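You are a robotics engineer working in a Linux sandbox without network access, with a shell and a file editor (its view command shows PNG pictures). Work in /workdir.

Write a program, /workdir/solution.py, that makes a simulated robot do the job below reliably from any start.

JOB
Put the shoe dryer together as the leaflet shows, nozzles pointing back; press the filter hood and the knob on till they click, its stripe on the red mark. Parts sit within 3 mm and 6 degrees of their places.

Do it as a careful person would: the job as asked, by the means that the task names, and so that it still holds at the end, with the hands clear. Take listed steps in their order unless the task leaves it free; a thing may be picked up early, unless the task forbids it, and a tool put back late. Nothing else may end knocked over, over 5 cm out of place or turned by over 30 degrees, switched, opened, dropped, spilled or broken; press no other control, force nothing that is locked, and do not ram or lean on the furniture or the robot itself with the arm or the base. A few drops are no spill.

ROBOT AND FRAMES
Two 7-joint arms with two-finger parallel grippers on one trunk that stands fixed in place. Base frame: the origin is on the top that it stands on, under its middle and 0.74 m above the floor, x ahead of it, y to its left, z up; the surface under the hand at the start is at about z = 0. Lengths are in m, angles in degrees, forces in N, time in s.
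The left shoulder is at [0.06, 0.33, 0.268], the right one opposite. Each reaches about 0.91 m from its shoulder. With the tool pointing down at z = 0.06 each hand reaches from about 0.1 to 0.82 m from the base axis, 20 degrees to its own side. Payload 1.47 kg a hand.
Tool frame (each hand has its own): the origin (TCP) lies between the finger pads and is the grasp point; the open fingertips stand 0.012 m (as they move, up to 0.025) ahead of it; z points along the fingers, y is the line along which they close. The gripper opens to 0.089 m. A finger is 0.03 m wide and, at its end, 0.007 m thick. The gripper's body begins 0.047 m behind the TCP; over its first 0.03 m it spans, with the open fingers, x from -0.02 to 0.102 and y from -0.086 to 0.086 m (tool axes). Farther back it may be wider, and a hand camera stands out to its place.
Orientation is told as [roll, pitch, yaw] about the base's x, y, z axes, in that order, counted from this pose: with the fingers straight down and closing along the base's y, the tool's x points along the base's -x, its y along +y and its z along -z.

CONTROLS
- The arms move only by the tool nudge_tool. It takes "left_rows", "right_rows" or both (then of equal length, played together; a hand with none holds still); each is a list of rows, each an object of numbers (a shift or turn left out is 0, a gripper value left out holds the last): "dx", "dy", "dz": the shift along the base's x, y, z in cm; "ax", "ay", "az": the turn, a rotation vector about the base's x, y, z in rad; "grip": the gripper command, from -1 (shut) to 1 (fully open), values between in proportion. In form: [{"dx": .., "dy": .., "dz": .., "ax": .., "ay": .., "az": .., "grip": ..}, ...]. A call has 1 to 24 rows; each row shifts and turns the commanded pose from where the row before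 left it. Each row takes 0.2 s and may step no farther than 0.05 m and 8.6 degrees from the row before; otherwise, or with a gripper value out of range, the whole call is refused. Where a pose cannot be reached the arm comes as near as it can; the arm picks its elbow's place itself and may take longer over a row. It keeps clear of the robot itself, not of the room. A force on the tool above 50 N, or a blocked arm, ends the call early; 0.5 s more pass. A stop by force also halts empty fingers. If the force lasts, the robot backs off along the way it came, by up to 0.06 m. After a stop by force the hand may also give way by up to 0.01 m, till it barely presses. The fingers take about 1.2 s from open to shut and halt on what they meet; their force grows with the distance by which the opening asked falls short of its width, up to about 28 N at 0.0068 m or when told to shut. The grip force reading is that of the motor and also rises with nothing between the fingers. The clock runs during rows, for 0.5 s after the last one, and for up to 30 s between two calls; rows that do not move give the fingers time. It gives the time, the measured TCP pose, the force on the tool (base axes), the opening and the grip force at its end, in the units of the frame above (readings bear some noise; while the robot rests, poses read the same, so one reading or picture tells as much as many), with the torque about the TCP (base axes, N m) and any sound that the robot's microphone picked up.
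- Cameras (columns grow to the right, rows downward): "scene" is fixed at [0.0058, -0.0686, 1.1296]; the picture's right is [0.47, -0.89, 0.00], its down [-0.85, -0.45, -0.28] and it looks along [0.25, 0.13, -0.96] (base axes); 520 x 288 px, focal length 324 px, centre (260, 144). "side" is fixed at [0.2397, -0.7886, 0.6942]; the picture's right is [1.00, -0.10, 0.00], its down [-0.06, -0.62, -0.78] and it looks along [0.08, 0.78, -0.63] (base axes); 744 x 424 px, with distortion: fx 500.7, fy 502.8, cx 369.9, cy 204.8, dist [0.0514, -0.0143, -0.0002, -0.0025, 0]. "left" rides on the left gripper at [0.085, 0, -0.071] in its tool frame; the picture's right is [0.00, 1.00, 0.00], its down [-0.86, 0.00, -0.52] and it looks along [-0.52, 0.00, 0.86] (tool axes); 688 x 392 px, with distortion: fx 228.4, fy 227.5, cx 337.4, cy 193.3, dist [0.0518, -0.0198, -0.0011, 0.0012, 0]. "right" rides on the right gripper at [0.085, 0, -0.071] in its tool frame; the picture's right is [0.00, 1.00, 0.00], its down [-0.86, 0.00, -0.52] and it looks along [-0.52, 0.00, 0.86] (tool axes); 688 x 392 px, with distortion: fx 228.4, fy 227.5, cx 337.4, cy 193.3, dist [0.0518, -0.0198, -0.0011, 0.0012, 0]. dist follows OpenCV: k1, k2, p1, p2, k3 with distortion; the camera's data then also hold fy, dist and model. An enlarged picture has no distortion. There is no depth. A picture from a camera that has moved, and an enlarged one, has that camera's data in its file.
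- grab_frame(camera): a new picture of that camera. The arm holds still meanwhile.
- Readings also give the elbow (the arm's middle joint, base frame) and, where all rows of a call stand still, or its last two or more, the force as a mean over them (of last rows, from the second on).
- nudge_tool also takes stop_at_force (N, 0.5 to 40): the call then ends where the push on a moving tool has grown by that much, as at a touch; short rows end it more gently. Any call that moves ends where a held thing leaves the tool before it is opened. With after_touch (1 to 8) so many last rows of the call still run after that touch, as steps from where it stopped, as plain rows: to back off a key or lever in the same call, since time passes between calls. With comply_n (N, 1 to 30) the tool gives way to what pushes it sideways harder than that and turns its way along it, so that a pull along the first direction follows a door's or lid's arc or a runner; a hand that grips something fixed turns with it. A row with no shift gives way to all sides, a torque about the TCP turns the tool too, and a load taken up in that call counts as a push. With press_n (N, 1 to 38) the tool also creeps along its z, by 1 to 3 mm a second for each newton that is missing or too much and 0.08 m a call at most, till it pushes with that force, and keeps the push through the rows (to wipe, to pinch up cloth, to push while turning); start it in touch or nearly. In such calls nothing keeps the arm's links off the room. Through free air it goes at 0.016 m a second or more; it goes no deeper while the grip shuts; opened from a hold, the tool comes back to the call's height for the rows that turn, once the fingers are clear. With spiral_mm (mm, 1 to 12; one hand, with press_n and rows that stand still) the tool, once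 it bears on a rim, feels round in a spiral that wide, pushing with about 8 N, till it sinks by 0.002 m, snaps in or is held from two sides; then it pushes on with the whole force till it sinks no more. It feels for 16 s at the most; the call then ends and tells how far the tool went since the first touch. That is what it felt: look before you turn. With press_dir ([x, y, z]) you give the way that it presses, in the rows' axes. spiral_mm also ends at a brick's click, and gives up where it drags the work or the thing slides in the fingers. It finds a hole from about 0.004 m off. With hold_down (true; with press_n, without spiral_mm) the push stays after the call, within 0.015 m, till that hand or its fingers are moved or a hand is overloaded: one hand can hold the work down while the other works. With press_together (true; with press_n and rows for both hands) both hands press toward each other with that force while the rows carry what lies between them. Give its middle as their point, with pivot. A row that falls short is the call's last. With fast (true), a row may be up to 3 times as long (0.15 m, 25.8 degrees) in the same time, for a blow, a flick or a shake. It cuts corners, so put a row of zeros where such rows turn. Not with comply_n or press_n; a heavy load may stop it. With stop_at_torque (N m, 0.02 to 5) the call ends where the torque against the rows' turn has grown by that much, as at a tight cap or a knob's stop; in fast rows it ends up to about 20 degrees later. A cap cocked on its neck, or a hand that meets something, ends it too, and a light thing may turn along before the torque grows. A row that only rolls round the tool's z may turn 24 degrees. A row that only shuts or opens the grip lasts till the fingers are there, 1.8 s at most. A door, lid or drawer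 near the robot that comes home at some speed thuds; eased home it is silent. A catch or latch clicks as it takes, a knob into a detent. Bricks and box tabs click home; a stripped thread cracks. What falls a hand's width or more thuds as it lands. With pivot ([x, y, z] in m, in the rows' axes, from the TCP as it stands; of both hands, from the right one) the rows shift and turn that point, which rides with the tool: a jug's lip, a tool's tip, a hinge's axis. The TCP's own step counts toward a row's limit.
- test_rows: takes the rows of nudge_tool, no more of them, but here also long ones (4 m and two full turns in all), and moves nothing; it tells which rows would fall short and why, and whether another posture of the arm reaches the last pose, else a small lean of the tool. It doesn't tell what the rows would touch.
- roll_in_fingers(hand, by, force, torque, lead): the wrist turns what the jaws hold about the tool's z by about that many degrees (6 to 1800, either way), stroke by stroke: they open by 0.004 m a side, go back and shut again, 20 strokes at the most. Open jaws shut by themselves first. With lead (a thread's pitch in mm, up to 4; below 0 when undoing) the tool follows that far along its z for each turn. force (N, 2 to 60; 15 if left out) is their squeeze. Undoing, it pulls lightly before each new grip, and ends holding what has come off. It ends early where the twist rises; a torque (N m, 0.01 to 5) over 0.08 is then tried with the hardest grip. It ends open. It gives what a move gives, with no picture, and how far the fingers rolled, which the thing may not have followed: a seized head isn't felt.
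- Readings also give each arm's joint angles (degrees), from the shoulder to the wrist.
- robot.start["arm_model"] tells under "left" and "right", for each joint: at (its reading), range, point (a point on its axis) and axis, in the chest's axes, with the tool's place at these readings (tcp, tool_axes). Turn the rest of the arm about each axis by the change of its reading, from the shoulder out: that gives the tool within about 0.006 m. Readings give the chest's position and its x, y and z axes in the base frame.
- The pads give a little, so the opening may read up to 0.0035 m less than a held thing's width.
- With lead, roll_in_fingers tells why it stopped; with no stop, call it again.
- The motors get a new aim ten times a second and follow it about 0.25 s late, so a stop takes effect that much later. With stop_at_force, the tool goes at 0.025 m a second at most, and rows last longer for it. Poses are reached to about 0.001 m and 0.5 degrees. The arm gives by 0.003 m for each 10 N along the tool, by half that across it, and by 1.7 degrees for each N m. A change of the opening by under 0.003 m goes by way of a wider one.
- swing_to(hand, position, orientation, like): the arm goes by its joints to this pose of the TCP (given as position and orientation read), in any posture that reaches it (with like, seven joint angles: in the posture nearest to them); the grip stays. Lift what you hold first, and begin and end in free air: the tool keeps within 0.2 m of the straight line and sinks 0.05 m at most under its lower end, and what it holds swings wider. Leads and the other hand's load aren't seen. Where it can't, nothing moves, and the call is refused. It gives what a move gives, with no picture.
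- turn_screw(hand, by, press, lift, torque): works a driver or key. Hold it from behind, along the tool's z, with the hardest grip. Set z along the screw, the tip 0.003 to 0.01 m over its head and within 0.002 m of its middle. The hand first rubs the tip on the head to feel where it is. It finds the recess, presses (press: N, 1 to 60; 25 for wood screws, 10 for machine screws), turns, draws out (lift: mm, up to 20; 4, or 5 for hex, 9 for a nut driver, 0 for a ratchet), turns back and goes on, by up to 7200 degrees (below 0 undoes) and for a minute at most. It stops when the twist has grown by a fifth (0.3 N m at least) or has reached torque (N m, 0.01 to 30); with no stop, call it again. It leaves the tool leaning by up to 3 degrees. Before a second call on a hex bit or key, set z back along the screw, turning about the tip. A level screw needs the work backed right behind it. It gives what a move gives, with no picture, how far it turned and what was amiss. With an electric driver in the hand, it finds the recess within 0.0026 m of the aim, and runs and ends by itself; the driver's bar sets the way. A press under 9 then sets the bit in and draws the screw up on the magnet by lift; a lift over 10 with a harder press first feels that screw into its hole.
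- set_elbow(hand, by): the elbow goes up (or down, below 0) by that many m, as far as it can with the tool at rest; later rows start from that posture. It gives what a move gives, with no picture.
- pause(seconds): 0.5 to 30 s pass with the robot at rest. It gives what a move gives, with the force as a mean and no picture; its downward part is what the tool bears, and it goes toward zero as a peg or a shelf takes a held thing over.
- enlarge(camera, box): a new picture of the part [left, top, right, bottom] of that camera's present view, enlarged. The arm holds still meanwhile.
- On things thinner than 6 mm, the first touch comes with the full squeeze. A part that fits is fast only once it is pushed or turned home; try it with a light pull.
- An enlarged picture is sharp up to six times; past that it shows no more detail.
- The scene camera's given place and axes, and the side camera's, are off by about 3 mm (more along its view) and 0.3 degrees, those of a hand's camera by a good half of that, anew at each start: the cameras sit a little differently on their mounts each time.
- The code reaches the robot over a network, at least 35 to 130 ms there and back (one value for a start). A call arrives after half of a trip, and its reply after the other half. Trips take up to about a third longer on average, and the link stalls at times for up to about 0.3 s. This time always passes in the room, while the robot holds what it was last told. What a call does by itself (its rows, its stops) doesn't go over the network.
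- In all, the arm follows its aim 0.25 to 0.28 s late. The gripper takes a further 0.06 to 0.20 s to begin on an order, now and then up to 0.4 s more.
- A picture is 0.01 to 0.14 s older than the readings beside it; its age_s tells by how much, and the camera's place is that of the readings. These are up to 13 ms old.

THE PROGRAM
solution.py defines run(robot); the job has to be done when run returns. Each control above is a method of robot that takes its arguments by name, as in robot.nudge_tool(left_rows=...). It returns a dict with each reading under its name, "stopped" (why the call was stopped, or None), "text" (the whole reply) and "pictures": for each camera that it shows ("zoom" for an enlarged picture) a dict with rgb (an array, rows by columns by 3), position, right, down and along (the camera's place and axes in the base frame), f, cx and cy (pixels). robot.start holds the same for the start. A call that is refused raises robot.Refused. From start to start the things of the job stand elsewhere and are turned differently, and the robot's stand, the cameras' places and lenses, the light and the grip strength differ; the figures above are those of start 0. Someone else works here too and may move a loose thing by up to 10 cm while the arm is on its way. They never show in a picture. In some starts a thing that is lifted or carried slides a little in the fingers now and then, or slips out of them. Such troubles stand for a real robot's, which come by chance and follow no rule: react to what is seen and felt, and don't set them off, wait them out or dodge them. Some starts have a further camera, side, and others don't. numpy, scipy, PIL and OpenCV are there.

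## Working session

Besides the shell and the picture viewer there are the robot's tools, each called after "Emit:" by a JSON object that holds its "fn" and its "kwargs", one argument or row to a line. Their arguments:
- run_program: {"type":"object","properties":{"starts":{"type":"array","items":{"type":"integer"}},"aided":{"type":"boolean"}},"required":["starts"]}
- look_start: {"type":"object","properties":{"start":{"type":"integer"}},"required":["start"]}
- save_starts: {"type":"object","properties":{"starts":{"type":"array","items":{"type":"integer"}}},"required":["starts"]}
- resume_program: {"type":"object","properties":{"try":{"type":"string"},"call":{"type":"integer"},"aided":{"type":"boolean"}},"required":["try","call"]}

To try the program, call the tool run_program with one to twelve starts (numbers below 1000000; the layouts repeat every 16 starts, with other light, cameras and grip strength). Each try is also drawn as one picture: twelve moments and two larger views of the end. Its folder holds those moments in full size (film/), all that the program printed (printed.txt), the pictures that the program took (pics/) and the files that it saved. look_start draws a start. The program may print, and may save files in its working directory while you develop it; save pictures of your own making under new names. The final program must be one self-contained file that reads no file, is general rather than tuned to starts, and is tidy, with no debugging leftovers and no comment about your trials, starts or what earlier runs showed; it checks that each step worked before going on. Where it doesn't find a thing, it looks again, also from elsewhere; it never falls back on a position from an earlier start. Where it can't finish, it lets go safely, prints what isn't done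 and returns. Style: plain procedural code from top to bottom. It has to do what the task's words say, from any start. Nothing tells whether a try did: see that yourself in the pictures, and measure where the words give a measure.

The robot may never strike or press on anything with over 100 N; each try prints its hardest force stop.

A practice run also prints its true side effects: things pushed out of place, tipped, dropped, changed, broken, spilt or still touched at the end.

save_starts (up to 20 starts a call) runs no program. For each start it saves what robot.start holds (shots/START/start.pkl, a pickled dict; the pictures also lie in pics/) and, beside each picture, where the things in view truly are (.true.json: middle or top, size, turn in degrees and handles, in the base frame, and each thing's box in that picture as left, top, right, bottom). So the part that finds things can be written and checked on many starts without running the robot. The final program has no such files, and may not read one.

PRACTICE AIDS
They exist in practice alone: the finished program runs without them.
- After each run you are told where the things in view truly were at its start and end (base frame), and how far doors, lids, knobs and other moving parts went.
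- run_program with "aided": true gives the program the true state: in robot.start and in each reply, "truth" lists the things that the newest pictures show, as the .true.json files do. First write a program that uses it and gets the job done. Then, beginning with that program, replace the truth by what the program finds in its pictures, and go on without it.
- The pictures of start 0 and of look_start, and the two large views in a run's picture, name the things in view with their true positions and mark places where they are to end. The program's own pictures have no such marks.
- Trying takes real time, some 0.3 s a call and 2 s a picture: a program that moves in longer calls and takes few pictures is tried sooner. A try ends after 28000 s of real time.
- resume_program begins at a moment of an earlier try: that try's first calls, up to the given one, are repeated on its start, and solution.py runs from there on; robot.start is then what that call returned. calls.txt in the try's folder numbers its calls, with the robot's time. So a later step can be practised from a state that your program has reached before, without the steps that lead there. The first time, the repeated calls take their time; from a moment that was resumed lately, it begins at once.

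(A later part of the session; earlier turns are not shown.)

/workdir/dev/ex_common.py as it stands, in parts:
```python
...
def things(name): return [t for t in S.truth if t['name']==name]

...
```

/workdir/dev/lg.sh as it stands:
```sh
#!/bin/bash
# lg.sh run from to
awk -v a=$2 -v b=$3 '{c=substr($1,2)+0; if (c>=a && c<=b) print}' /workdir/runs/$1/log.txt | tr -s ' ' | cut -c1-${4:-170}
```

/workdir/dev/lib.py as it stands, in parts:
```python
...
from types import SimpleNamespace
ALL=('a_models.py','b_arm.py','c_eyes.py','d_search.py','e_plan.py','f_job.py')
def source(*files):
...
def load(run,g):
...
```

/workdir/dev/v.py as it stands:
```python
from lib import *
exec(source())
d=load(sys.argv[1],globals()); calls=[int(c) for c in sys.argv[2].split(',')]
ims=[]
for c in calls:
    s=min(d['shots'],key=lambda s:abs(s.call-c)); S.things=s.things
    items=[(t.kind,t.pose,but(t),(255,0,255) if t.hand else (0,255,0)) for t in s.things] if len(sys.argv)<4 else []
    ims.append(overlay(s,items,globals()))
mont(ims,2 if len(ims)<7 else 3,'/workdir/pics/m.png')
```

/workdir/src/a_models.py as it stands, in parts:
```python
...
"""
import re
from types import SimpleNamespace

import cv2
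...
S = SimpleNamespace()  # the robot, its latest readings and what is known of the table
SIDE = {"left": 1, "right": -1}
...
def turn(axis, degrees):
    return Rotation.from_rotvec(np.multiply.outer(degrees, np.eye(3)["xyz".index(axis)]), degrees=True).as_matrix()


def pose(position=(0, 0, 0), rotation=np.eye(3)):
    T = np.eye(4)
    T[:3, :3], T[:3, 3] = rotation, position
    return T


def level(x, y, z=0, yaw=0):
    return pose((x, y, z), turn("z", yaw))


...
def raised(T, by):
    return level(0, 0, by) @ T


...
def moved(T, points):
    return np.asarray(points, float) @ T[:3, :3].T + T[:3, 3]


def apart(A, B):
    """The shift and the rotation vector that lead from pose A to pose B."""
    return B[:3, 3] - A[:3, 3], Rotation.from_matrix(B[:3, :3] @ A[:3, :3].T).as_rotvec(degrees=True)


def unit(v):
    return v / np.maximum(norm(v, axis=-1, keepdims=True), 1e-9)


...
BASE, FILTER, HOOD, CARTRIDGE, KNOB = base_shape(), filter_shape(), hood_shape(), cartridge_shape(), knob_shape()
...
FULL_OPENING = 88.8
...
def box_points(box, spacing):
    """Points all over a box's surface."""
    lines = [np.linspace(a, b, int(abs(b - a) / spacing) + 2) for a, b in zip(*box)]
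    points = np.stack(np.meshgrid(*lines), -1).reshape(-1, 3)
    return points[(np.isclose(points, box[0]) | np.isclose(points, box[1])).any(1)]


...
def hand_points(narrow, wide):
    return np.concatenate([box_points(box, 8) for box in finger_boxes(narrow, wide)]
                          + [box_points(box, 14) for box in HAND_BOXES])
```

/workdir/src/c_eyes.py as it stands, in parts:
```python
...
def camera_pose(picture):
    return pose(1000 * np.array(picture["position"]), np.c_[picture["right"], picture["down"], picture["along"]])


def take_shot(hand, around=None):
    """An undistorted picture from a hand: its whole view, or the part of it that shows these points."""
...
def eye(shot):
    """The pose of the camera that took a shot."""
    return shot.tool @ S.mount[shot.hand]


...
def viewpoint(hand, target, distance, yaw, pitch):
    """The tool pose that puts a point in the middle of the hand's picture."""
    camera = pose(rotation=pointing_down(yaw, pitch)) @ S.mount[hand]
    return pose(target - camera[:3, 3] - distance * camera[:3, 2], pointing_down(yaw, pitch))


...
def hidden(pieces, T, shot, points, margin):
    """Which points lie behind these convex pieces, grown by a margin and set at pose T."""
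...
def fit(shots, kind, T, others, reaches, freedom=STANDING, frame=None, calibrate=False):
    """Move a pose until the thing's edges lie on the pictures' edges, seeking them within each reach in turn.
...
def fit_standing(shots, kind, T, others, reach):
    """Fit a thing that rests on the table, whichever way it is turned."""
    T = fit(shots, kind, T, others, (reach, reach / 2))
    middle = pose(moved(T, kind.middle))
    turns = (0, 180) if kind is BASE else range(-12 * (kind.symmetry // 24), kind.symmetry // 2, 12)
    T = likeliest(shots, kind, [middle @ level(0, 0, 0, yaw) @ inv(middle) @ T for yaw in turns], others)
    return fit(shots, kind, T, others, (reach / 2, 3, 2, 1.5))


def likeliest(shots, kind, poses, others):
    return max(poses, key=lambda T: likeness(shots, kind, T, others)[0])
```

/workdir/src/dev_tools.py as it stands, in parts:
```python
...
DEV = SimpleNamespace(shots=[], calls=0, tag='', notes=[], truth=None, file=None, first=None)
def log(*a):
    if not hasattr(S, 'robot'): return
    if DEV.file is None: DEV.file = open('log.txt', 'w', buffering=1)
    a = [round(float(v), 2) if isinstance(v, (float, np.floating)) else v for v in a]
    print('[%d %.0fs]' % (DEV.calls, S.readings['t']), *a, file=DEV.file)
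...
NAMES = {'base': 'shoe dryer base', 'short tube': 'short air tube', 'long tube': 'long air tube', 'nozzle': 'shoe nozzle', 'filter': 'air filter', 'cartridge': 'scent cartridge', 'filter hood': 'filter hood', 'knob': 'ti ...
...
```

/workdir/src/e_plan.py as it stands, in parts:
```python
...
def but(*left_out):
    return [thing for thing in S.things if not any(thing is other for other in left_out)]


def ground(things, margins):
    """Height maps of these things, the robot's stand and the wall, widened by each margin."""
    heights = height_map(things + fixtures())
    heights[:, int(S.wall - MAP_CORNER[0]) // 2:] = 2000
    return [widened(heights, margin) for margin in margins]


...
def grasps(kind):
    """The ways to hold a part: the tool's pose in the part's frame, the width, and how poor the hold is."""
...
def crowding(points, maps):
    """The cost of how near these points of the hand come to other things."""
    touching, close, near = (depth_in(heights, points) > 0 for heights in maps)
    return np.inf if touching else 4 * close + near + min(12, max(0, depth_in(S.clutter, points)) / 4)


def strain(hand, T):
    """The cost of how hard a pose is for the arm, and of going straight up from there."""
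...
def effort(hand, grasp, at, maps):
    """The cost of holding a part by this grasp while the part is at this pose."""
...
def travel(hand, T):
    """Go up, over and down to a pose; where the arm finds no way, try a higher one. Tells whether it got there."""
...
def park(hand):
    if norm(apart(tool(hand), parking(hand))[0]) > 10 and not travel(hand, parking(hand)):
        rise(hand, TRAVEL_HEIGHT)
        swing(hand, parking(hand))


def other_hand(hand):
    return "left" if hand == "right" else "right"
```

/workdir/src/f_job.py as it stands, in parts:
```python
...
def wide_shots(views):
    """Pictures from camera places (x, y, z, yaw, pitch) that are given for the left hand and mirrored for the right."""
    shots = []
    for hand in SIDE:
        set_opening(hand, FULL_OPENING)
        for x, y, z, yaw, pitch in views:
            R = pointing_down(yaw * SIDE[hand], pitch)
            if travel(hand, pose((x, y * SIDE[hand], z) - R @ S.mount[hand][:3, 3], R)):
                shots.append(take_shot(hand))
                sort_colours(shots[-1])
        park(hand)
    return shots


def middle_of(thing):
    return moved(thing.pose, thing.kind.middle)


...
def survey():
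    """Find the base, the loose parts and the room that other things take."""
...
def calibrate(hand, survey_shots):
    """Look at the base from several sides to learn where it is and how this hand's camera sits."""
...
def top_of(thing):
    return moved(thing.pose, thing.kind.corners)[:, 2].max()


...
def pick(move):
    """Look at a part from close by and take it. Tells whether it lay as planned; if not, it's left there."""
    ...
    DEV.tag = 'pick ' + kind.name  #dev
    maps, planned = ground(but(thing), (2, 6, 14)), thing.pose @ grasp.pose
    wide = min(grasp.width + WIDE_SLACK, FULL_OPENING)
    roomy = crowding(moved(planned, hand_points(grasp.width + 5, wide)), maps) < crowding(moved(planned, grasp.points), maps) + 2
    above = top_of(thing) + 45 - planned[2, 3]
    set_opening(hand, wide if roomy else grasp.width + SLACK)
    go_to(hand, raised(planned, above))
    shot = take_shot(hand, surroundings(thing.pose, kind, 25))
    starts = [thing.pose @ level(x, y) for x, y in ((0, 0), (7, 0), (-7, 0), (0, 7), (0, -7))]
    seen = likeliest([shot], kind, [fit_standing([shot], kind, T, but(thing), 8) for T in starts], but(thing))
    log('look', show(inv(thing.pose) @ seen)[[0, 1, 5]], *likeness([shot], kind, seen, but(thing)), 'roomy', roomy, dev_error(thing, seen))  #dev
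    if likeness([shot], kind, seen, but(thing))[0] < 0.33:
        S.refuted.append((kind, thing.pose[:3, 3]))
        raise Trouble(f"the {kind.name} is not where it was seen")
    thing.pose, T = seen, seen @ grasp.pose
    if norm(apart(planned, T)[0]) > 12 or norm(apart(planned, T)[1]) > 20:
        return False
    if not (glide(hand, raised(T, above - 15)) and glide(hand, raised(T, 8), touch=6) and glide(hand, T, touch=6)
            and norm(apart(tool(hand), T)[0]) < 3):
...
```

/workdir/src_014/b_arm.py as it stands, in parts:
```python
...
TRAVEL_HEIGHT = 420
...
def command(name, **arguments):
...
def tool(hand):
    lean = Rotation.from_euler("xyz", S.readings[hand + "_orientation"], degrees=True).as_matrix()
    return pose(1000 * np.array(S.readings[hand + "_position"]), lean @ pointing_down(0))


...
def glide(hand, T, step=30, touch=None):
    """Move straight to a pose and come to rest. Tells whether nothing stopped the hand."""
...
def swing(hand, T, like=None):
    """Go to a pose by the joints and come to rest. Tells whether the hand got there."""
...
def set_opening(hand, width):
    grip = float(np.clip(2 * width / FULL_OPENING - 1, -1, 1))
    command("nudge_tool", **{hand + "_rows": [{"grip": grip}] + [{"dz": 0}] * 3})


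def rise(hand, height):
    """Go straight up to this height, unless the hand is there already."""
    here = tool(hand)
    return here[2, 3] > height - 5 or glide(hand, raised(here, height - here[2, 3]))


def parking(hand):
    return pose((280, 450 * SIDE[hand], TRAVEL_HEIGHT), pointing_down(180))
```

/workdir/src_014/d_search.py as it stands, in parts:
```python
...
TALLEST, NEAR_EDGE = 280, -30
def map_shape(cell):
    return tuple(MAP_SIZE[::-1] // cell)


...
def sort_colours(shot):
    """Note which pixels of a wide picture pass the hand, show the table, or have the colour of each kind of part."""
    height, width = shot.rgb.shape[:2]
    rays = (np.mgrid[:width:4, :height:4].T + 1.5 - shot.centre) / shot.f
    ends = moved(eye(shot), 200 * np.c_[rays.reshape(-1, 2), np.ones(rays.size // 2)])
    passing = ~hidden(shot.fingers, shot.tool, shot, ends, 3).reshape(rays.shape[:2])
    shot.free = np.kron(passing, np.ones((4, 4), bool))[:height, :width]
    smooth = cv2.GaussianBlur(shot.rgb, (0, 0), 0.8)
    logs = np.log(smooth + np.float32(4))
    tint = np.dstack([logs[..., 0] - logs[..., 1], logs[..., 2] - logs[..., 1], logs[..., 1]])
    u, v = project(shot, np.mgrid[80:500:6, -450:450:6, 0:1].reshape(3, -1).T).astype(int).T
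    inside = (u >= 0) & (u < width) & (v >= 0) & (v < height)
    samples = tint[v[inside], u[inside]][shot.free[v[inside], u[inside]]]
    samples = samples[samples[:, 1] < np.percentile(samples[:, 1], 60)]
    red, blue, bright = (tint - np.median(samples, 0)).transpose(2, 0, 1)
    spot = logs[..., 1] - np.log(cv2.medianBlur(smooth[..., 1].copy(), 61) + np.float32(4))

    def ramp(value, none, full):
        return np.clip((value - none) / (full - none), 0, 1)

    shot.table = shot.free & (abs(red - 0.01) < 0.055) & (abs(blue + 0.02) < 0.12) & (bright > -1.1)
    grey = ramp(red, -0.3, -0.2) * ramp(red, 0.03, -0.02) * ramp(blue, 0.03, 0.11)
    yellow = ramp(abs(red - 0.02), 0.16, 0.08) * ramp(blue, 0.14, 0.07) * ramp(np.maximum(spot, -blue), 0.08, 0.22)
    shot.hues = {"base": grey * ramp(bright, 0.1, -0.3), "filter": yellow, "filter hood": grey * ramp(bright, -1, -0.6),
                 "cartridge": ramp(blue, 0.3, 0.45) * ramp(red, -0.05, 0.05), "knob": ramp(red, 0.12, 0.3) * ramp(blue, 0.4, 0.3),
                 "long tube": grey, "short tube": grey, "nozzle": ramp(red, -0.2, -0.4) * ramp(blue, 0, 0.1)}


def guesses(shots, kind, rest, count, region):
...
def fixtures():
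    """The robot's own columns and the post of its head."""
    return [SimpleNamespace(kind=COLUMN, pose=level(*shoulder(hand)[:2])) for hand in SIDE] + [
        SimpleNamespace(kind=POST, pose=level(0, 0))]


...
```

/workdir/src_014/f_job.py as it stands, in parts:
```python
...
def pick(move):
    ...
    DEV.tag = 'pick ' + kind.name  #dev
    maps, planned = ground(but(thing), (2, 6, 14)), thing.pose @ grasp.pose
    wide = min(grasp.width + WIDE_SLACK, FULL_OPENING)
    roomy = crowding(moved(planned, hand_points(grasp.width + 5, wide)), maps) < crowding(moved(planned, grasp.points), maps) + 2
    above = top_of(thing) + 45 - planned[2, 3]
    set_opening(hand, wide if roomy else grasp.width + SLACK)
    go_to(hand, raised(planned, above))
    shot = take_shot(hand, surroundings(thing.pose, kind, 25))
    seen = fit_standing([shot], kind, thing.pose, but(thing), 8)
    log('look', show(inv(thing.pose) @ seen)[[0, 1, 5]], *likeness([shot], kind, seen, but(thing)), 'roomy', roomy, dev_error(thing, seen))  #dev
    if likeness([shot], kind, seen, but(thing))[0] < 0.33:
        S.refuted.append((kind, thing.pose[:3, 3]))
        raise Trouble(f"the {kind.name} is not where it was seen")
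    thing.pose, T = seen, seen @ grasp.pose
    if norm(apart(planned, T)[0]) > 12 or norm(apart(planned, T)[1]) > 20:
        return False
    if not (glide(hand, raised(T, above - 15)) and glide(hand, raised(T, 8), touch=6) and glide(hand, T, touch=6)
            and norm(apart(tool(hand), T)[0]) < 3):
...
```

Emit:
{"fn": "run_program", "kwargs": {
  "starts": [7,8,9,10,11],
  "aided": true
}}

```text
start 7: the program ran to its end; ended at 721 s after 515 calls; force stops 0; side effects: none; picture: runs/015_start7/film.png
truly, at the start (base frame, m): shoe dryer base middle [0.34, 0.033, 0.038], turned 173.0 degrees; short air tube middle [0.193, 0.278, 0.045], turned -8.0 degrees; shoe nozzle middle [0.109, 0.209, 0.043], turned 95.0 degrees; long air tube middle [0.386, 0.436, 0.07], turned 157.0 degrees; shoe nozzle middle [0.43, 0.32, 0.043], turned 153.0 degrees; long air tube middle [0.598, -0.209, 0.07], turned 134.0 degrees; shoe nozzle middle [0.43, -0.199, 0.043], turned 177.0 degrees; short air tube middle [0.354, -0.149, 0.045], turned -109.0 degrees; shoe nozzle middle [0.311, -0.308, 0.043], turned -174.0 degrees; air filter middle [0.429, 0.214, 0.01], turned 158.0 degrees; scent cartridge middle [0.275, -0.149, 0.02], turned 36.0 degrees; filter hood middle [0.3, 0.38, 0.013], turned 84.0 degrees; timer knob middle [0.162, -0.178, 0.009], turned -26.0 degrees; leaflet middle [0.629, 0.077, 0.133], turned -92.0 degrees; new brush middle [0.41, -0.465, 0.063], turned 0.0 degrees
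truly, at the end (base frame, m): shoe dryer base middle [0.34, 0.033, 0.038], turned 173.0 degrees; short air tube middle [0.219, 0.008, 0.101], turned 173.0 degrees; shoe nozzle middle [0.216, -0.012, 0.174], turned 173.0 degrees; long air tube middle [0.296, -0.002, 0.126], turned 172.0 degrees; shoe nozzle middle [0.371, -0.033, 0.224], turned 172.0 degrees; long air tube middle [0.374, -0.012, 0.126], turned 173.0 degrees; shoe nozzle middle [0.448, -0.042, 0.174], turned 173.0 degrees; short air tube middle [0.45, -0.022, 0.101], turned 173.0 degrees; shoe nozzle middle [0.293, -0.022, 0.224], turned 172.0 degrees; air filter middle [0.432, 0.064, 0.066], turned 173.0 degrees; scent cartridge middle [0.333, 0.076, 0.076], turned 141.0 degrees; filter hood middle [0.432, 0.063, 0.069], turned 173.0 degrees; timer knob middle [0.251, 0.086, 0.065], turned 173.0 degrees; end cap middle [0.285, -0.61, 0.095], turned 90.0 degrees; shaft spacer middle [0.285, -0.63, 0.095], turned 90.0 degrees; new brush middle [0.41, -0.465, 0.063], turned 0.0 degrees

start 8: the program ran to its end; ended at 1901 s after 1213 calls; force stops 0; side effects: none; picture: runs/015_start8/film.png
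truly, at the start (base frame, m): shoe dryer base middle [0.358, 0.001, 0.038], turned -92.0 degrees; short air tube middle [0.488, 0.066, 0.045], turned 59.0 degrees; shoe nozzle middle [0.437, 0.361, 0.043], turned 82.0 degrees; long air tube middle [0.498, 0.246, 0.07], turned 128.0 degrees; shoe nozzle middle [0.293, 0.318, 0.043], turned 119.0 degrees; long air tube middle [0.083, -0.038, 0.07], turned -176.0 degrees; shoe nozzle middle [0.172, -0.003, 0.043], turned -101.0 degrees; short air tube middle [0.226, -0.24, 0.045], turned 89.0 degrees; shoe nozzle middle [0.32, -0.268, 0.043], turned 22.0 degrees; air filter middle [0.167, 0.184, 0.01], turned -3.0 degrees; scent cartridge middle [0.224, -0.065, 0.02], turned 8.0 degrees; filter hood middle [0.209, 0.427, 0.013], turned -131.0 degrees; timer knob middle [0.499, -0.15, 0.009], turned -25.0 degrees; leaflet middle [0.642, 0.009, 0.133], turned -91.0 degrees
truly, at the end (base frame, m): shoe dryer base middle [0.357, 0.001, 0.038], turned -91.0 degrees; short air tube middle [0.401, 0.118, 0.101], turned 89.0 degrees; shoe nozzle middle [0.419, 0.039, 0.224], turned -91.0 degrees; long air tube middle [0.397, -0.038, 0.126], turned -91.0 degrees; shoe nozzle middle [0.308, 0.407, 0.026], turned 103.0 degrees; long air tube middle [0.398, 0.039, 0.126], turned 89.0 degrees; shoe nozzle middle [0.421, 0.117, 0.174], turned -91.0 degrees; short air tube middle [0.395, -0.117, 0.101], turned -91.0 degrees; shoe nozzle middle [0.415, -0.117, 0.174], turned -91.0 degrees; air filter middle [0.318, 0.09, 0.066], turned -91.0 degrees; scent cartridge middle [0.316, -0.009, 0.076], turned 155.0 degrees; filter hood middle [0.318, 0.09, 0.069], turned -92.0 degrees; timer knob middle [0.313, -0.093, 0.065],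 turned -91.0 degrees; new brush middle [0.41, -0.515, 0.063], turned 0.0 degrees; end cap middle [0.285, -0.66, 0.095], turned 90.0 degrees; shaft spacer middle [0.285, -0.68, 0.095], turned 90.0 degrees
Trouble: the base is not where it was
Trouble: the nozzle is not where it was seen
Trouble: no nozzle is to be seen
Trouble: no nozzle is to be seen
Trouble: no nozzle is to be seen
Trouble: no nozzle is to be seen
Trouble: no nozzle is to be seen
Trouble: no nozzle is to be seen
Trouble: no nozzle is to be seen
Trouble: no nozzle is to be seen
Not done: 1 x nozzle

start 9: the program ran to its end; ended at 845 s after 595 calls; force stops 0; side effects: none; picture: runs/015_start9/film.png
truly, at the start (base frame, m): shoe dryer base middle [0.35, 0.045, 0.038], turned -90.0 degrees; short air tube middle [0.48, 0.292, 0.045], turned -12.0 degrees; shoe nozzle middle [0.379, 0.394, 0.043], turned 123.0 degrees; long air tube middle [0.487, 0.182, 0.07], turned 9.0 degrees; shoe nozzle middle [0.165, 0.205, 0.043], turned 99.0 degrees; long air tube middle [0.322, -0.163, 0.07], turned -133.0 degrees; shoe nozzle middle [0.177, 0.117, 0.043], turned -89.0 degrees; short air tube middle [0.341, -0.39, 0.045], turned 103.0 degrees; shoe nozzle middle [0.513, -0.295, 0.043], turned -179.0 degrees; air filter middle [0.342, 0.278, 0.01], turned -68.0 degrees; scent cartridge middle [0.391, -0.225, 0.02], turned 94.0 degrees; filter hood middle [0.263, 0.257, 0.013], turned -92.0 degrees; timer knob middle [0.194, -0.209, 0.009], turned 155.0 degrees; leaflet middle [0.639, 0.072, 0.133], turned -89.0 degrees
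truly, at the end (base frame, m): shoe dryer base middle [0.35, 0.045, 0.038], turned -90.0 degrees; short air tube middle [0.39, 0.162, 0.101], turned 90.0 degrees; shoe nozzle middle [0.41, 0.006, 0.224], turned -89.0 degrees; long air tube middle [0.39, 0.084, 0.126], turned -90.0 degrees; shoe nozzle middle [0.411, 0.162, 0.174], turned -90.0 degrees; long air tube middle [0.39, 0.006, 0.126], turned 91.0 degrees; shoe nozzle middle [0.411, -0.072, 0.174], turned -89.0 degrees; short air tube middle [0.39, -0.072, 0.101], turned -90.0 degrees; shoe nozzle middle [0.41, 0.084, 0.224], turned -90.0 degrees; air filter middle [0.308, 0.133, 0.066], turned 90.0 degrees; scent cartridge middle [0.307, 0.033, 0.076], turned 47.0 degrees; filter hood middle [0.308, 0.133, 0.069], turned 90.0 degrees; timer knob middle [0.308, -0.05, 0.065], turned -90.0 degrees; end cap middle [0.285, -0.61, 0.095], turned 90.0 degrees; shaft spacer middle [0.285, -0.63, 0.095], turned 90.0 degrees; new brush middle [0.41, -0.465, 0.063], turned 0.0 degrees
Trouble: the short tube slipped from the fingers

start 10: the program ran to its end; ended at 788 s after 544 calls; force stops 0; side effects: none; picture: runs/015_start10/film.png
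truly, at the start (base frame, m): shoe dryer base middle [0.335, -0.006, 0.038], turned -79.0 degrees; short air tube middle [0.176, 0.405, 0.045], turned -133.0 degrees; shoe nozzle middle [0.158, 0.207, 0.043], turned -88.0 degrees; long air tube middle [0.489, 0.108, 0.07], turned 22.0 degrees; shoe nozzle middle [0.291, 0.268, 0.043], turned -98.0 degrees; long air tube middle [0.524, -0.246, 0.07], turned -65.0 degrees; shoe nozzle middle [0.097, -0.202, 0.043], turned 158.0 degrees; short air tube middle [0.426, -0.228, 0.045], turned 87.0 degrees; shoe nozzle middle [0.311, -0.321, 0.043], turned -118.0 degrees; air filter middle [0.136, -0.073, 0.01], turned -73.0 degrees; scent cartridge middle [0.138, 0.017, 0.02], turned -158.0 degrees; filter hood middle [0.544, 0.346, 0.013], turned -98.0 degrees; timer knob middle [0.465, -0.378, 0.009], turned 82.0 degrees; new brush middle [0.41, -0.515, 0.063], turned 0.0 degrees; wheel cradle middle [0.41, -0.515, 0.013], turned -90.0 degrees; leaflet middle [0.63, 0.037, 0.133], turned -90.0 degrees
truly, at the end (base frame, m): shoe dryer base middle [0.335, -0.006, 0.038], turned -79.0 degrees; short air tube middle [0.353, 0.116, 0.101], turned -79.0 degrees; shoe nozzle middle [0.373, 0.121, 0.174], turned -79.0 degrees; long air tube middle [0.367, 0.04, 0.126], turned -80.0 degrees; shoe nozzle middle [0.388, 0.044, 0.224], turned -79.0 degrees; long air tube middle [0.381, -0.037, 0.126], turned 102.0 degrees; shoe nozzle middle [0.416, -0.11, 0.174], turned -79.0 degrees; short air tube middle [0.396, -0.114, 0.101], turned -79.0 degrees; shoe nozzle middle [0.401, -0.033, 0.224], turned -79.0 degrees; air filter middle [0.277, 0.072, 0.066], turned 101.0 degrees; scent cartridge middle [0.296, -0.026,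 0.076], turned -10.0 degrees; filter hood middle [0.278, 0.073, 0.069], turned 101.0 degrees; timer knob middle [0.311, -0.107, 0.065], turned -80.0 degrees; new brush middle [0.41, -0.515, 0.063], turned 0.0 degrees; end cap middle [0.285, -0.66, 0.095], turned 90.0 degrees; shaft spacer middle [0.285, -0.68, 0.095], turned 90.0 degrees

start 11: the program ran to its end; ended at 705 s after 480 calls; force stops 0; side effects: none; picture: runs/015_start11/film.png
truly, at the start (base frame, m): shoe dryer base middle [0.226, 0.06, 0.038], turned 134.0 degrees; short air tube middle [0.446, 0.177, 0.045], turned 103.0 degrees; shoe nozzle middle [0.134, 0.497, 0.043], turned 23.0 degrees; long air tube middle [0.45, 0.085, 0.07], turned -170.0 degrees; shoe nozzle middle [0.318, 0.338, 0.043], turned 9.0 degrees; long air tube middle [0.282, -0.188, 0.07], turned 155.0 degrees; shoe nozzle middle [0.446, -0.008, 0.043], turned -177.0 degrees; short air tube middle [0.566, -0.155, 0.045], turned 14.0 degrees; shoe nozzle middle [0.385, -0.239, 0.043], turned 23.0 degrees; air filter middle [0.209, 0.353, 0.01], turned -60.0 degrees; scent cartridge middle [0.203, -0.187, 0.02], turned -121.0 degrees; filter hood middle [0.528, 0.453, 0.013], turned -6.0 degrees; timer knob middle [0.307, -0.313, 0.009], turned 138.0 degrees; leaflet middle [0.629, 0.11, 0.133], turned -88.0 degrees; new brush middle [0.41, -0.415, 0.063], turned 0.0 degrees; wheel cradle middle [0.41, -0.415, 0.013], turned -90.0 degrees
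truly, at the end (base frame, m): shoe dryer base middle [0.226, 0.06, 0.038], turned 134.0 degrees; short air tube middle [0.278, -0.052, 0.101], turned 133.0 degrees; shoe nozzle middle [0.102, 0.103, 0.174], turned 133.0 degrees; long air tube middle [0.224, 0.004, 0.126], turned -45.0 degrees; shoe nozzle middle [0.21, -0.01, 0.224], turned 135.0 degrees; long air tube middle [0.17, 0.061, 0.126], turned 134.0 degrees; shoe nozzle middle [0.262, -0.066, 0.174], turned 133.0 degrees; short air tube middle [0.116, 0.117, 0.101], turned -46.0 degrees; shoe nozzle middle [0.155, 0.046, 0.224], turned 134.0 degrees; air filter middle [0.318, 0.026, 0.066], turned -46.0 degrees; scent cartridge middle [0.247, 0.098, 0.076], turned 173.0 degrees; filter hood middle [0.317, 0.026, 0.069], turned -46.0 degrees; timer knob middle [0.191, 0.158, 0.065], turned 133.0 degrees; end cap middle [0.285, -0.56, 0.095], turned 90.0 degrees; shaft spacer middle [0.285, -0.58, 0.095], turned 90.0 degrees; worn brush middle [0.285, -0.606, 0.095], turned -90.0 degrees
```

```bash
cd /workdir; python dev/ev.py 015 150 | grep -v -E "SLID \[-?[01]\.[0-9]* +-?[01]\.[0-9]* +-?[01]\.|travel.*hit (100|800|900) " | awk '/start8/{f=1} /start9/{f=0} {if(f){n++; if(n>28) next} print}'
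```

```text
### 015_start7 [515 721s]    
   long tube right  [274 397s] travel right h 247 stops 1 hit 1 [ 25. -5. 19. 119. 2. 66. 141.]
   nozzle left      [385 550s] held 0.56 0.74 0.73 SLID [ 0. 0. 0.8 -0. 1.4 -0. ] 39.0 E(0 -2 -1|0 tilt4)
   nozzle left      [391 559s] pushed off [ 1.3 -1. 13.1] F [-1.7, 0.1, 0.4] [0.0, 0.05, 0.01] 39.0
   nozzle left      [400 570s] pushed off [ 1.2 -1.3 13.2] F [0.0, -0.3, 0.4] [0.0, -0.01, -0.01] 39.0
   nozzle left      [401 577s] spiral off [ 3.4 -4.4 -0.9] F [0.0, -0.6, 0.1] [-0.01, 0.0, 0.0] 39.0
### 015_start8 [1213 1894s]  
   filter left      [114 199s] pushed off [ 0. -0.2 0.1] F [-0.3, 1.4, 1.5] [0.04, 0.05, 0.01] 40.0
   long tube left   [276 400s] travel left h 245 stops 1 hit 300 [ 37. -5. 3. 120. 1. 65. -141.]
   nozzle right     [417 595s] base [ 0.3 0.4 -0.3] 0.02 1374 E(1 0 2|-1)
   nozzle right     [417 595s] TROUBLE the base is not where it was
   nozzle right     [441 636s] travel left h 399 stops 1 hit 500 [ 68. -17. 16. 105. -11. 111. 141.]
   nozzle right     [456 660s] travel right h 394 stops 1 hit 600 [ 67. -17. 18. 106. -10. 110. 141.]
   nozzle left      [488 717s] look [ -12.7 25.9 -130.4] 0.1 459 roomy True E(-10 -83 16|-114 tilt61)
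   nozzle left      [488 717s] TROUBLE the nozzle is not where it was seen
   nozzle left      [501 738s] travel left h 399 stops 1 hit 500 [ 68. -17. 16. 105. -11. 111. 141.]
   nozzle left      [539 793s] MISSING [('nozzle', 1)]
   nozzle left      [664 992s] TROUBLE no nozzle is to be seen
   nozzle left      [676 1010s] travel left h 399 stops 1 hit 600 [ 68. -17. 16. 105. -11. 111. 141.]
   nozzle left      [691 1034s] travel right h 394 stops 1 hit 700 [ 67. -17. 18. 106. -10. 110. 141.]
   nozzle left      [714 1067s] MISSING [('nozzle', 1)]
   nozzle left      [744 1121s] TROUBLE no nozzle is to be seen
   nozzle left      [754 1142s] travel left h 399 stops 1 hit 600 [ 68. -17. 16. 105. -11. 111. 141.]
   nozzle left      [792 1199s] MISSING [('nozzle', 1)]
   nozzle left      [822 1252s] TROUBLE no nozzle is to be seen
   nozzle left      [832 1273s] travel left h 399 stops 1 hit 600 [ 68. -17. 16. 105. -11. 111. 141.]
   nozzle left      [847 1297s] travel right h 394 stops 1 hit 600 [ 67. -17. 18. 106. -10. 110. 141.]
   nozzle left      [870 1328s] MISSING [('nozzle', 1)]
   nozzle left      [900 1381s] TROUBLE no nozzle is to be seen
   nozzle left      [910 1400s] travel left h 399 stops 1 hit 600 [ 68. -17. 16. 105. -11. 111. 141.]
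   nozzle left      [948 1456s] MISSING [('nozzle', 1)]
   nozzle left      [978 1511s] TROUBLE no nozzle is to be seen
   nozzle left      [988 1532s] travel left h 399 stops 1 hit 500 [ 68. -17. 16. 105. -11. 111. 141.]
   nozzle left      [1003 1555s] travel right h 394 stops 1 hit 600 [ 67. -17. 18. 106. -10. 110. 141.]
### 015_start9 [595 845s]    
   long tube right  [297 427s] held 0.19 0.19 0.23 SLID [-4. 0.1 1.1 0. 9.7 1. ] 34.0 E(-2 -2 22|0 tilt2)
   long tube right  [301 429s] held 0.31 0.33 0.28 SLID [-0.1 0. 14.8 -0. -0.4 0. ] 34.0 E(-2 -1 7|-1 tilt4)
   long tube right  [303 431s] held 0.31 0.48 0.52 SLID [ 3.9 -0. 9.3 -0. -8.2 0.2] 34.0 E(2 -1 -1|-1 tilt4)
   long tube right  [310 440s] pushed off [ 1.1 0. 17.9] F [-0.3, -0.2, 0.0] [-0.02, 0.02, -0.01] 34.0
   long tube right  [311 446s] spiral off [ 2.7 0.9 -1.3] F [0.5, -0.8, 0.0] [-0.04, -0.06, 0.01] 34.0
   long tube right  [312 446s] held 0.72 0.71 0.68 34.0 E(3 0 -2|0 tilt1)
   long tube right  [314 448s] held 0.68 0.73 0.69 SLID [ 0.2 0. -0.7 -0. 0.9 0. ] 34.0 E(1 0 -1|0 tilt1)
   short tube left  [375 530s] swing_to heard: thud | stopped (left hand): the held thing left the tool; the commanded pose is now the measured one
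   short tube left  [380 538s] TROUBLE the short tube slipped from the fingers
   nozzle left      [484 702s] held 0.29 0.57 0.7 SLID [-2. 0. 0.6 -0. 10.1 -0. ] 39.7 E(1 0 -1|0 tilt11)
   nozzle left      [500 718s] travel left h 179 stops 1 hit 1 [ 61. -48. 4. 164. 3. 65. -117.]
### 015_start10 [544 788s]    
                    [54 85s] MISSING [('short tube', 1), ('filter', 1)]
   filter right     [132 232s] look [ 8.4 -0.5 0.5] 0.77 770 roomy True E(-2 4 0|0)
   filter right     [137 239s] closed 40.0 21.0 [ 0.3 0.1 -0.1] 0.73 E(-2 5 0|0)
   filter right     [143 250s] held 0.7 0.75 0.79 SLID [ 4.8 -0. -0.1 -0. 0.1 -0.1] 40.0 E(1 0 0|0)
   cartridge left   [200 322s] look [-3.2 2.1 51.7] 0.48 117 roomy True E(0 0 0|-2)
   cartridge right  [234 368s] check [-0.1 0.1 0.5 -0.2 0.1 0.9] 0.48 E(0 0 0|-9)
   long tube right  [324 494s] held 0.28 0.31 0.36 SLID [-0.1 0.3 16.5 -0.2 -3.4 0.1] 33.9 E(2 0 1|0 tilt2)
   long tube right  [330 502s] pushed off [ 2. 0.9 19.8] F [-0.4, 0.0, 0.4] [-0.02, -0.06, -0.02] 33.9
   short tube left  [366 548s] held 0.75 0.72 0.66 48.2 E(1 -3 0|0)
### 015_start11 [479 704s]    
                    [57 118s] travel left h 243 stops 1 hit 400 [ 60. -15. 2. 130. 1. 65. -18.]
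                    [71 141s] travel right h 242 stops 1 hit 200 [ 54. -22. 6. 136. 2. 66. 138.]
   filter left      [87 162s] swing refused it found no way there; nothing moved
   knob right       [210 329s] pushed off [-0.2 0. 0.2] F [0.3, -1.1, 0.2] [-0.02, 0.03, -0.02] 32.2
   short tube left  [329 492s] travel left h 247 stops 1 hit 3 [ 59. -68. 16. 161. 12. 77. -162.]
```

```bash
cd /workdir; dev/lg.sh 015_start8 395 490 200 | grep -v travel; echo; dev/lg.sh 015_start9 283 316 200;  dev/lg.sh 015_start9 360 382 200
```

```text
[399 569s] ==== nozzle right cost 1.66 lean 0 width 40 final True [154.7 0. ]
[404 576s] look [-0.4 -3.1 -0.2] 0.91 405 roomy True E(0 0 -1|0)
[409 586s] closed 40.1 27.2 [-0.2 -0.3 0.2] 0.83 E(0 0 -1|0)
[415 595s] held 0.78 0.72 0.67 40.1 E(0 0 -1|0)
[417 595s] base [ 0.3 0.4 -0.3] 0.02 1374 E(1 0 2|-1)
[417 595s] TROUBLE the base is not where it was
[422 604s] held 0.86 0.81 0.75 40.1 E(0 0 -1|0)
[426 611s] nudge_tool stopped in row 4 (right hand): touch
[426 611s] lowered off [ 1. -0.5 -0.3] F [0.3, -0.5, 1.5] [-0.02, 0.02, 0.01] 40.1
[427 613s] open [0.0, 0.2, -0.3]
[479 693s] search base [0.42, 'E(0 1 2|-1)', 0.17, 0.15]
[479 693s] search nozzle [0.77, 'E(-1 0 -1|-1)', 0.76, 'E(-1 1 -1|-2)', 0.73, 'E(-1 -1 -1|0)', 0.7, 'E(0 1 -1|0)', 0.13, 0.1, 0.1]
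[479 693s] wall 744 found 13
[483 693s] ==== nozzle left cost 0.43 lean 0 width 40 final True [310. 327.5]
[488 717s] look [ -12.7 25.9 -130.4] 0.1 459 roomy True E(-10 -83 16|-114 tilt61)
[488 717s] TROUBLE the nozzle is not where it was seen

[283 404s] travel right h 183 stops 1 hit 0 [ 30. -29. 3. 152. 2. 57. 75.]
[286 408s] look [1.2 0.2 0.6] 0.8 435 roomy True E(0 1 -1|0)
[291 416s] closed 34.0 28.0 [-0.9 0.2 0.6] 0.78 E(-1 0 -1|0)
[292 418s] travel right h 246 stops 1 hit 0 [ 124. -3. -77. 115. -3. 66. -132.]
[297 427s] held 0.19 0.19 0.23 SLID [-4. 0.1 1.1 0. 9.7 1. ] 34.0 E(-2 -2 22|0 tilt2)
[299 427s] base [ 0.1 0.1 -0.2] 0.74 1840 E(0 0 2|0)
[300 429s] nudge_tool stopped in row 2 (right hand): touch
[300 429s] lowered off [ 4.3 -1. 41.9] F [-0.9, -0.7, 1.2] [0.0, 0.05, 0.01] 34.0
[301 429s] held 0.31 0.33 0.28 SLID [-0.1 0. 14.8 -0. -0.4 0. ] 34.0 E(-2 -1 7|-1 tilt4)
[301 429s] seat [-6.4 -0.6 27. ] [ 0.1 5.1 -0.4] False
[303 431s] held 0.31 0.48 0.52 SLID [ 3.9 -0. 9.3 -0. -8.2 0.2] 34.0 E(2 -1 -1|-1 tilt4)
[305 431s] base [-0.2 0.5 0.1] 0.71 1984 E(1 0 2|0)
[309 438s] nudge_tool stopped in row 3 (right hand): touch
[309 438s] lowered off [-0.1 0.1 18.4] F [0.2, -0.5, 0.6] [0.01, 0.02, -0.04] 34.0
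[310 440s] nudge_tool stopped in row 8 (right hand): touch
[310 440s] pushed off [ 1.1 0. 17.9] F [-0.3, -0.2, 0.0] [-0.02, 0.02, -0.01] 34.0
[311 446s] nudge_tool the right tool went since the first touch: [0.0013, 0.0006, -0.0193] | stopped in row 8 (right hand): it sank and bears again, or is held from two sides; the commanded pose is no
[311 446s] spiral off [ 2.7 0.9 -1.3] F [0.5, -0.8, 0.0] [-0.04, -0.06, 0.01] 34.0
[312 446s] held 0.72 0.71 0.68 34.0 E(3 0 -2|0 tilt1)
[312 446s] seat [ 3.5 -0.8 -1.3] [-0.7 -0.3 -0.2] False
[314 448s] held 0.68 0.73 0.69 SLID [ 0.2 0. -0.7 -0. 0.9 0. ] 34.0 E(1 0 -1|0 tilt1)
[316 448s] base [ 0.3 -0.3 -0. ] 0.76 1954 E(0 0 2|0)
[362 510s] ==== short tube left cost 0.35 lean 0 width 48 final True [477.2 292.2]
[363 512s] travel left h 183 stops 1 hit 0 [ 10. -7. -5. 132. -1. 55. -6.]
[367 516s] look [-1.9 -0.8 -0.4] 0.74 346 roomy True E(-1 1 -1|0)
[372 524s] closed 48.1 27.6 [ 0.2 -0.8 -0. ] 0.63 E(-1 0 -1|0)
[373 526s] travel left h 194 stops 1 hit 0 [ 27. -17. 0. 140. -0. 57. 117.]
[375 530s] swing_to heard: thud | stopped (left hand): the held thing left the tool; the commanded pose is now the measured one
[376 532s] travel left h 314 stops 1 hit 0 [ 27. -21. 0. 124. -0. 77. 117.]
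[380 538s] TROUBLE the short tube slipped from the fingers
[381 541s] travel left h 300 stops 1 hit 0 [-20. -40. -5. 119. -3. 101. -24.]
```

```bash
cd /workdir/dev; python v.py 015_start8 415,416,417,488
```

```text
(no output)
```

View /workdir/pics/m.png

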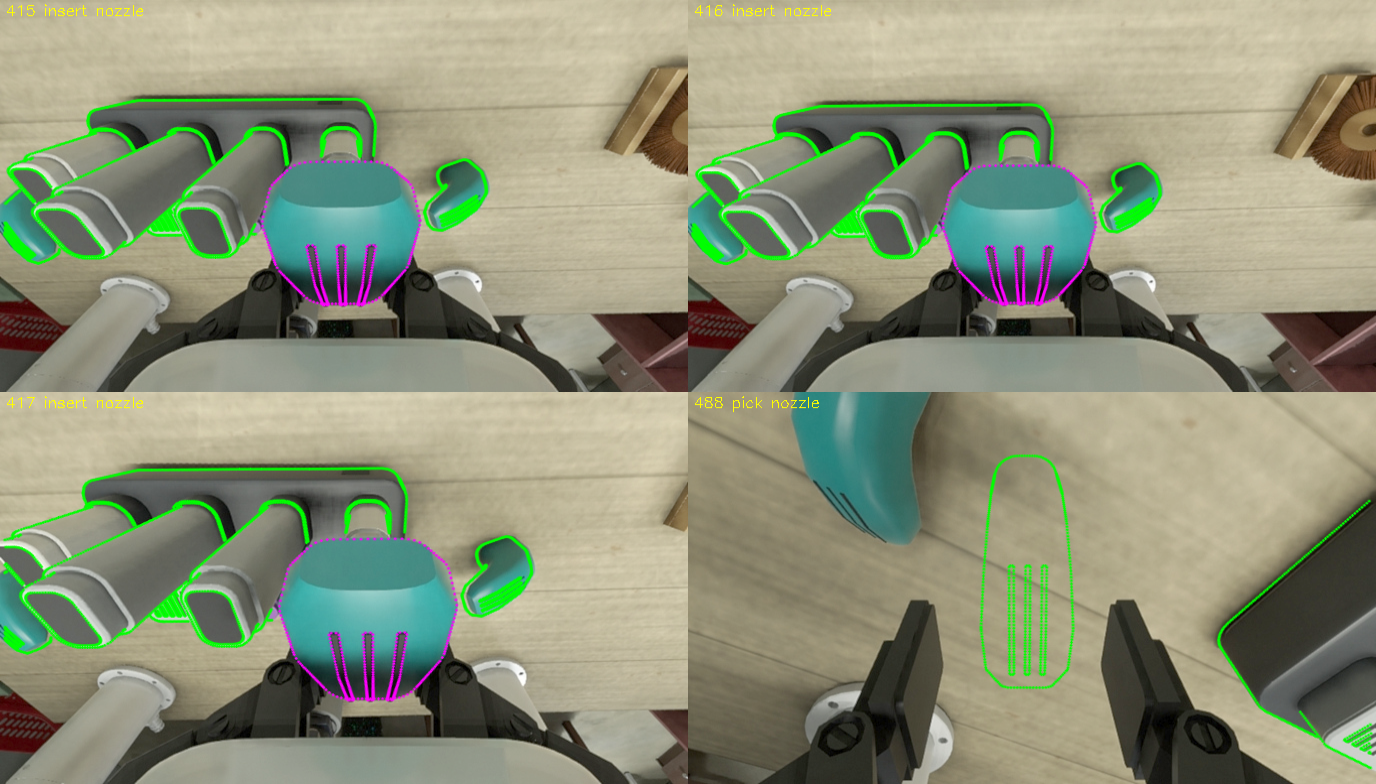

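```bash
cd /workdir; dev/lg.sh 015_start8 479 490 200; sed -n '480,490p' runs/015_start8/calls.txt | cut -c1-260; cd dev; cat > t_notes.py <<'E'
from lib import *
d=pickle.load(open(f'/workdir/runs/{sys.argv[1]}/shots.pkl','rb'))
a,b=int(sys.argv[3]),int(sys.argv[4]); last=None
for call,tag,truth in d['notes']:
    if a<=call<=b:
        now=[(t['centre'],t['yaw'],t['tilt']) for t in truth if sys.argv[2] in t['name']]
        if now!=last: print(call,tag,now)
        last=now
E
python t_notes.py 015_start8 nozzle 474 500; python - <<'E'
import pickle
d=pickle.load(open('/workdir/runs/015_start8/shots.pkl','rb'))
for call,tag,truth in d['notes']:
    if call==488: print([t for t in truth if t['tilt']])
E
```

```text
[479 693s] search base [0.42, 'E(0 1 2|-1)', 0.17, 0.15]
[479 693s] search nozzle [0.77, 'E(-1 0 -1|-1)', 0.76, 'E(-1 1 -1|-2)', 0.73, 'E(-1 -1 -1|0)', 0.7, 'E(0 1 -1|0)', 0.13, 0.1, 0.1]
[479 693s] wall 744 found 13
[483 693s] ==== nozzle left cost 0.43 lean 0 width 40 final True [310. 327.5]
[484 712s] travel left h 179 stops 1 hit 0 [ 1. -44. 0. 162. 0. 63. 30.]
[488 717s] look [ -12.7 25.9 -130.4] 0.1 459 roomy True E(-10 -83 16|-114 tilt61)
[488 717s] TROUBLE the nozzle is not where it was seen
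[489 721s] travel left h 298 stops 1 hit 0 [-20. -40. -5. 119. -3. 101. -24.]
480 709.5 s test_rows
481 709.6 s test_rows
482 709.7 s test_rows
483 709.8 s test_rows
484 712.5 s nudge_tool
485 714.4 s swing_to
486 715.6 s pause
487 717.2 s nudge_tool
488 717.3 s enlarge
489 720.6 s nudge_tool
490 722.4 s swing_to
474 survey [([0.437, 0.361, 0.043], 82.0, 0), ([0.293, 0.318, 0.043], 119.0, 0), ([0.419, -0.239, 0.043], 61.0, 0), ([0.32, -0.268, 0.043], 22.0, 0)]
487 pick nozzle [([0.437, 0.361, 0.043], 82.0, 0), ([0.308, 0.407, 0.026], 103.0, 61), ([0.419, -0.239, 0.043], 61.0, 0), ([0.32, -0.268, 0.043], 22.0, 0)]
[{'name': 'shoe nozzle', 'centre': [0.308, 0.407, 0.026], 'size': [0.043, 0.091, 0.085], 'yaw': 103.0, 'tilt': 61, 'foot_top_z': [-0.039, 0.091]}]
```

```bash
cd /workdir/src; python - <<'E'
def sub(f,a,b,n=1):
    s=open(f).read(); assert s.count(a)==1,(f,a,s.count(a))
    open(f,'w').write(s.replace(a,b))
sub('f_job.py','''def middle_of(thing):''','''def close_shots(spot):
    """A wide and an enlarged picture of a spot from each of three sides."""
    maps, points = ground(S.things, (20, 30, 50)), hand_points(FULL_OPENING, FULL_OPENING)
    near = spot + box_points((np.full(3, -20), np.full(3, 20)), 25)
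    wide, enlarged = [], []
    for side in (180, 60, 300):
        views = []
        for hand, yaw, pitch, distance in product(SIDE, (-40, 0, 40), (-12, 5, 20), (260, 340, 420)):
            view = SimpleNamespace(hand=hand, tool=viewpoint(hand, spot, distance, side + yaw, pitch))
            blocked = np.any([hidden(thing.kind.pieces, thing.pose, view, near, 0) for thing in S.things + fixtures()], 0)
            views.append((crowding(moved(view.tool, points), maps) + strain(hand, view.tool) + 15 * blocked.mean()
                          + distance / 40 + abs(yaw) / 30 + pitch / 15, view))
        cost, view = min(views, key=lambda item: item[0])
        log('  view', view.hand, cost)  #dev
        if cost < 30:
            park(other_hand(view.hand))
            set_opening(view.hand, FULL_OPENING)
            if travel(view.hand, view.tool):
                wide.append(sort_colours(take_shot(view.hand)))
                enlarged.append(take_shot(view.hand, spot + 65 * np.r_[np.eye(3), -np.eye(3)]))
    return wide, enlarged


def middle_of(thing):''')
sub('f_job.py','''                shots.append(take_shot(hand))
                sort_colours(shots[-1])
''','''                shots.append(sort_colours(take_shot(hand)))
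''')
sub('d_search.py','''"nozzle": ramp(red, -0.2, -0.4) * ramp(blue, 0, 0.1)}
''','''"nozzle": ramp(red, -0.2, -0.4) * ramp(blue, 0, 0.1)}
    return shot
''')
sub('a_models.py','import re\n','import re\nfrom itertools import product\n')
sub('f_job.py','''    starts = [thing.pose @ level(x, y) for x, y in ((0, 0), (7, 0), (-7, 0), (0, 7), (0, -7))]
    seen = likeliest([shot], kind, [fit_standing([shot], kind, T, but(thing), 8) for T in starts], but(thing))
''','''    seen = fit_standing([shot], kind, thing.pose, but(thing), 8)
''')
sub('c_eyes.py','''    return fit(shots, kind, T, others, (reach / 2, 3, 2, 1.5))
''','''    T = fit(shots, kind, T, others, (reach / 2, 3, 2))
    if kind in (FILTER, HOOD):  # their stripes also match when they are off by one or two
        T = likeliest(shots, kind, [T @ level(x, 0) for x in np.arange(-15, 15.1, 0.5)], others)
    return fit(shots, kind, T, others, (2, 1.5))
''')
E
cat > x_drop.py <<'E'
def run(robot):
    S.robot, S.readings = robot, robot.start
    S.mount = {hand: inv(tool(hand)) @ camera_pose(robot.start["pictures"][hand]) for hand in SIDE}
    DEV.mount = dict(S.mount)
    S.things, S.failed, S.refuted, S.clicked = [], [], [], False
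    S.wall, S.clutter = 560, np.full(map_shape(2), TALLEST, np.float32)
    for hand in SIDE:
        rise(hand, TRAVEL_HEIGHT)
    for hand in list(SIDE) + ["left"]:
        if norm(apart(tool(hand), parking(hand))[0]) > 10:
            swing(hand, parking(hand))
    shots = survey()
    for hand in SIDE:
        calibrate(hand, shots)
    rng = np.random.default_rng(int(abs(S.base.pose[1, 3])) + 1)
    TILT = S.base.pose[0, 3] < 300
    for thing in sorted(S.things[1:], key=lambda t: -top_of(t)):
        maps = ground(but(thing), (2, 6, 14))
        cost, hand, grasp = min(((effort(h, g, thing.pose, maps), h, g) for g in grasps(thing.kind) for h in SIDE), key=lambda x: x[0])
        try:
            if cost > 10: continue
            park(other_hand(hand))
            if not pick(SimpleNamespace(thing=thing, hand=hand, grasp=grasp)): continue
            glide(hand, raised(tool(hand), rng.uniform(80, 130)))
            to = (S.base.pose[:3, 3] - thing.pose[:3, 3]) * (1, 1, 0)
            if TILT:
                T = tool(hand); sgn = 1 if (T @ pose(rotation=turn('y', 50)))[2, 0] > 0 else -1
                glide(hand, raised(T @ pose(rotation=turn('y', sgn * rng.uniform(40, 75))), 30))
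                set_opening(hand, thing.width + 15)
            else:
                d = unit(to) * 3.5; n = int(np.clip(norm(to) * rng.uniform(0.1, 0.8) / 35, 1, 8))
                row = dict(dx=float(d[0]), dy=float(d[1]))
                if top_of(thing) > 0: glide(hand, raised(tool(hand), 20))
                command('nudge_tool', **{hand + '_rows': [row] * (n - 1) + [dict(row, grip=float(min(1, 2 * (thing.width + 20) / FULL_OPENING - 1)))] + [row] * 2})
            log('dropped', thing.kind.name)
        except Trouble as t:
            log('trouble', t)
        thing.hand = None
        S.things = but(thing)
        rise(hand, 330)
    for hand in SIDE: rise(hand, 330); park(hand)
    DEV.tag = 'after'
    S.things = [S.base]
    wide_shots([(330, 440, 550, 180, 28), (280, 450, 540, 90, 20), (360, 150, 550, 180, 28), (150, 80, 500, 240, 25), (S.wall - 170, 380, 500, 180, 10), (S.wall - 170, 80, 500, 180, 10)])
    truth = command('grab_frame', camera='scene')['truth']
    seen = {}
    for call, tag, tr in DEV.notes:
        if tag == 'after':
            for t in tr:
                if t['name'] in NAMES.values() and 'base' not in t['name']: seen[(t['name'], tuple(np.round(t['centre'], 2)))] = t
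    for i, t in enumerate(seen.values()):
        print(t['name'], t['centre'], t['yaw'], t['tilt'])
        if t['centre'][2] > -0.02 and (t['tilt'] > 3 or t['centre'][2] > 0.075):
            DEV.tag = 'close %d %s' % (i, t['name'])
            close_shots(1000 * np.array(t['centre']) + rng.normal(0, 4, 3))
E
cd ..; ./build.sh a_models.py b_arm.py c_eyes.py d_search.py e_plan.py f_job.py x_drop.py
```

```text
ok 0.49
```

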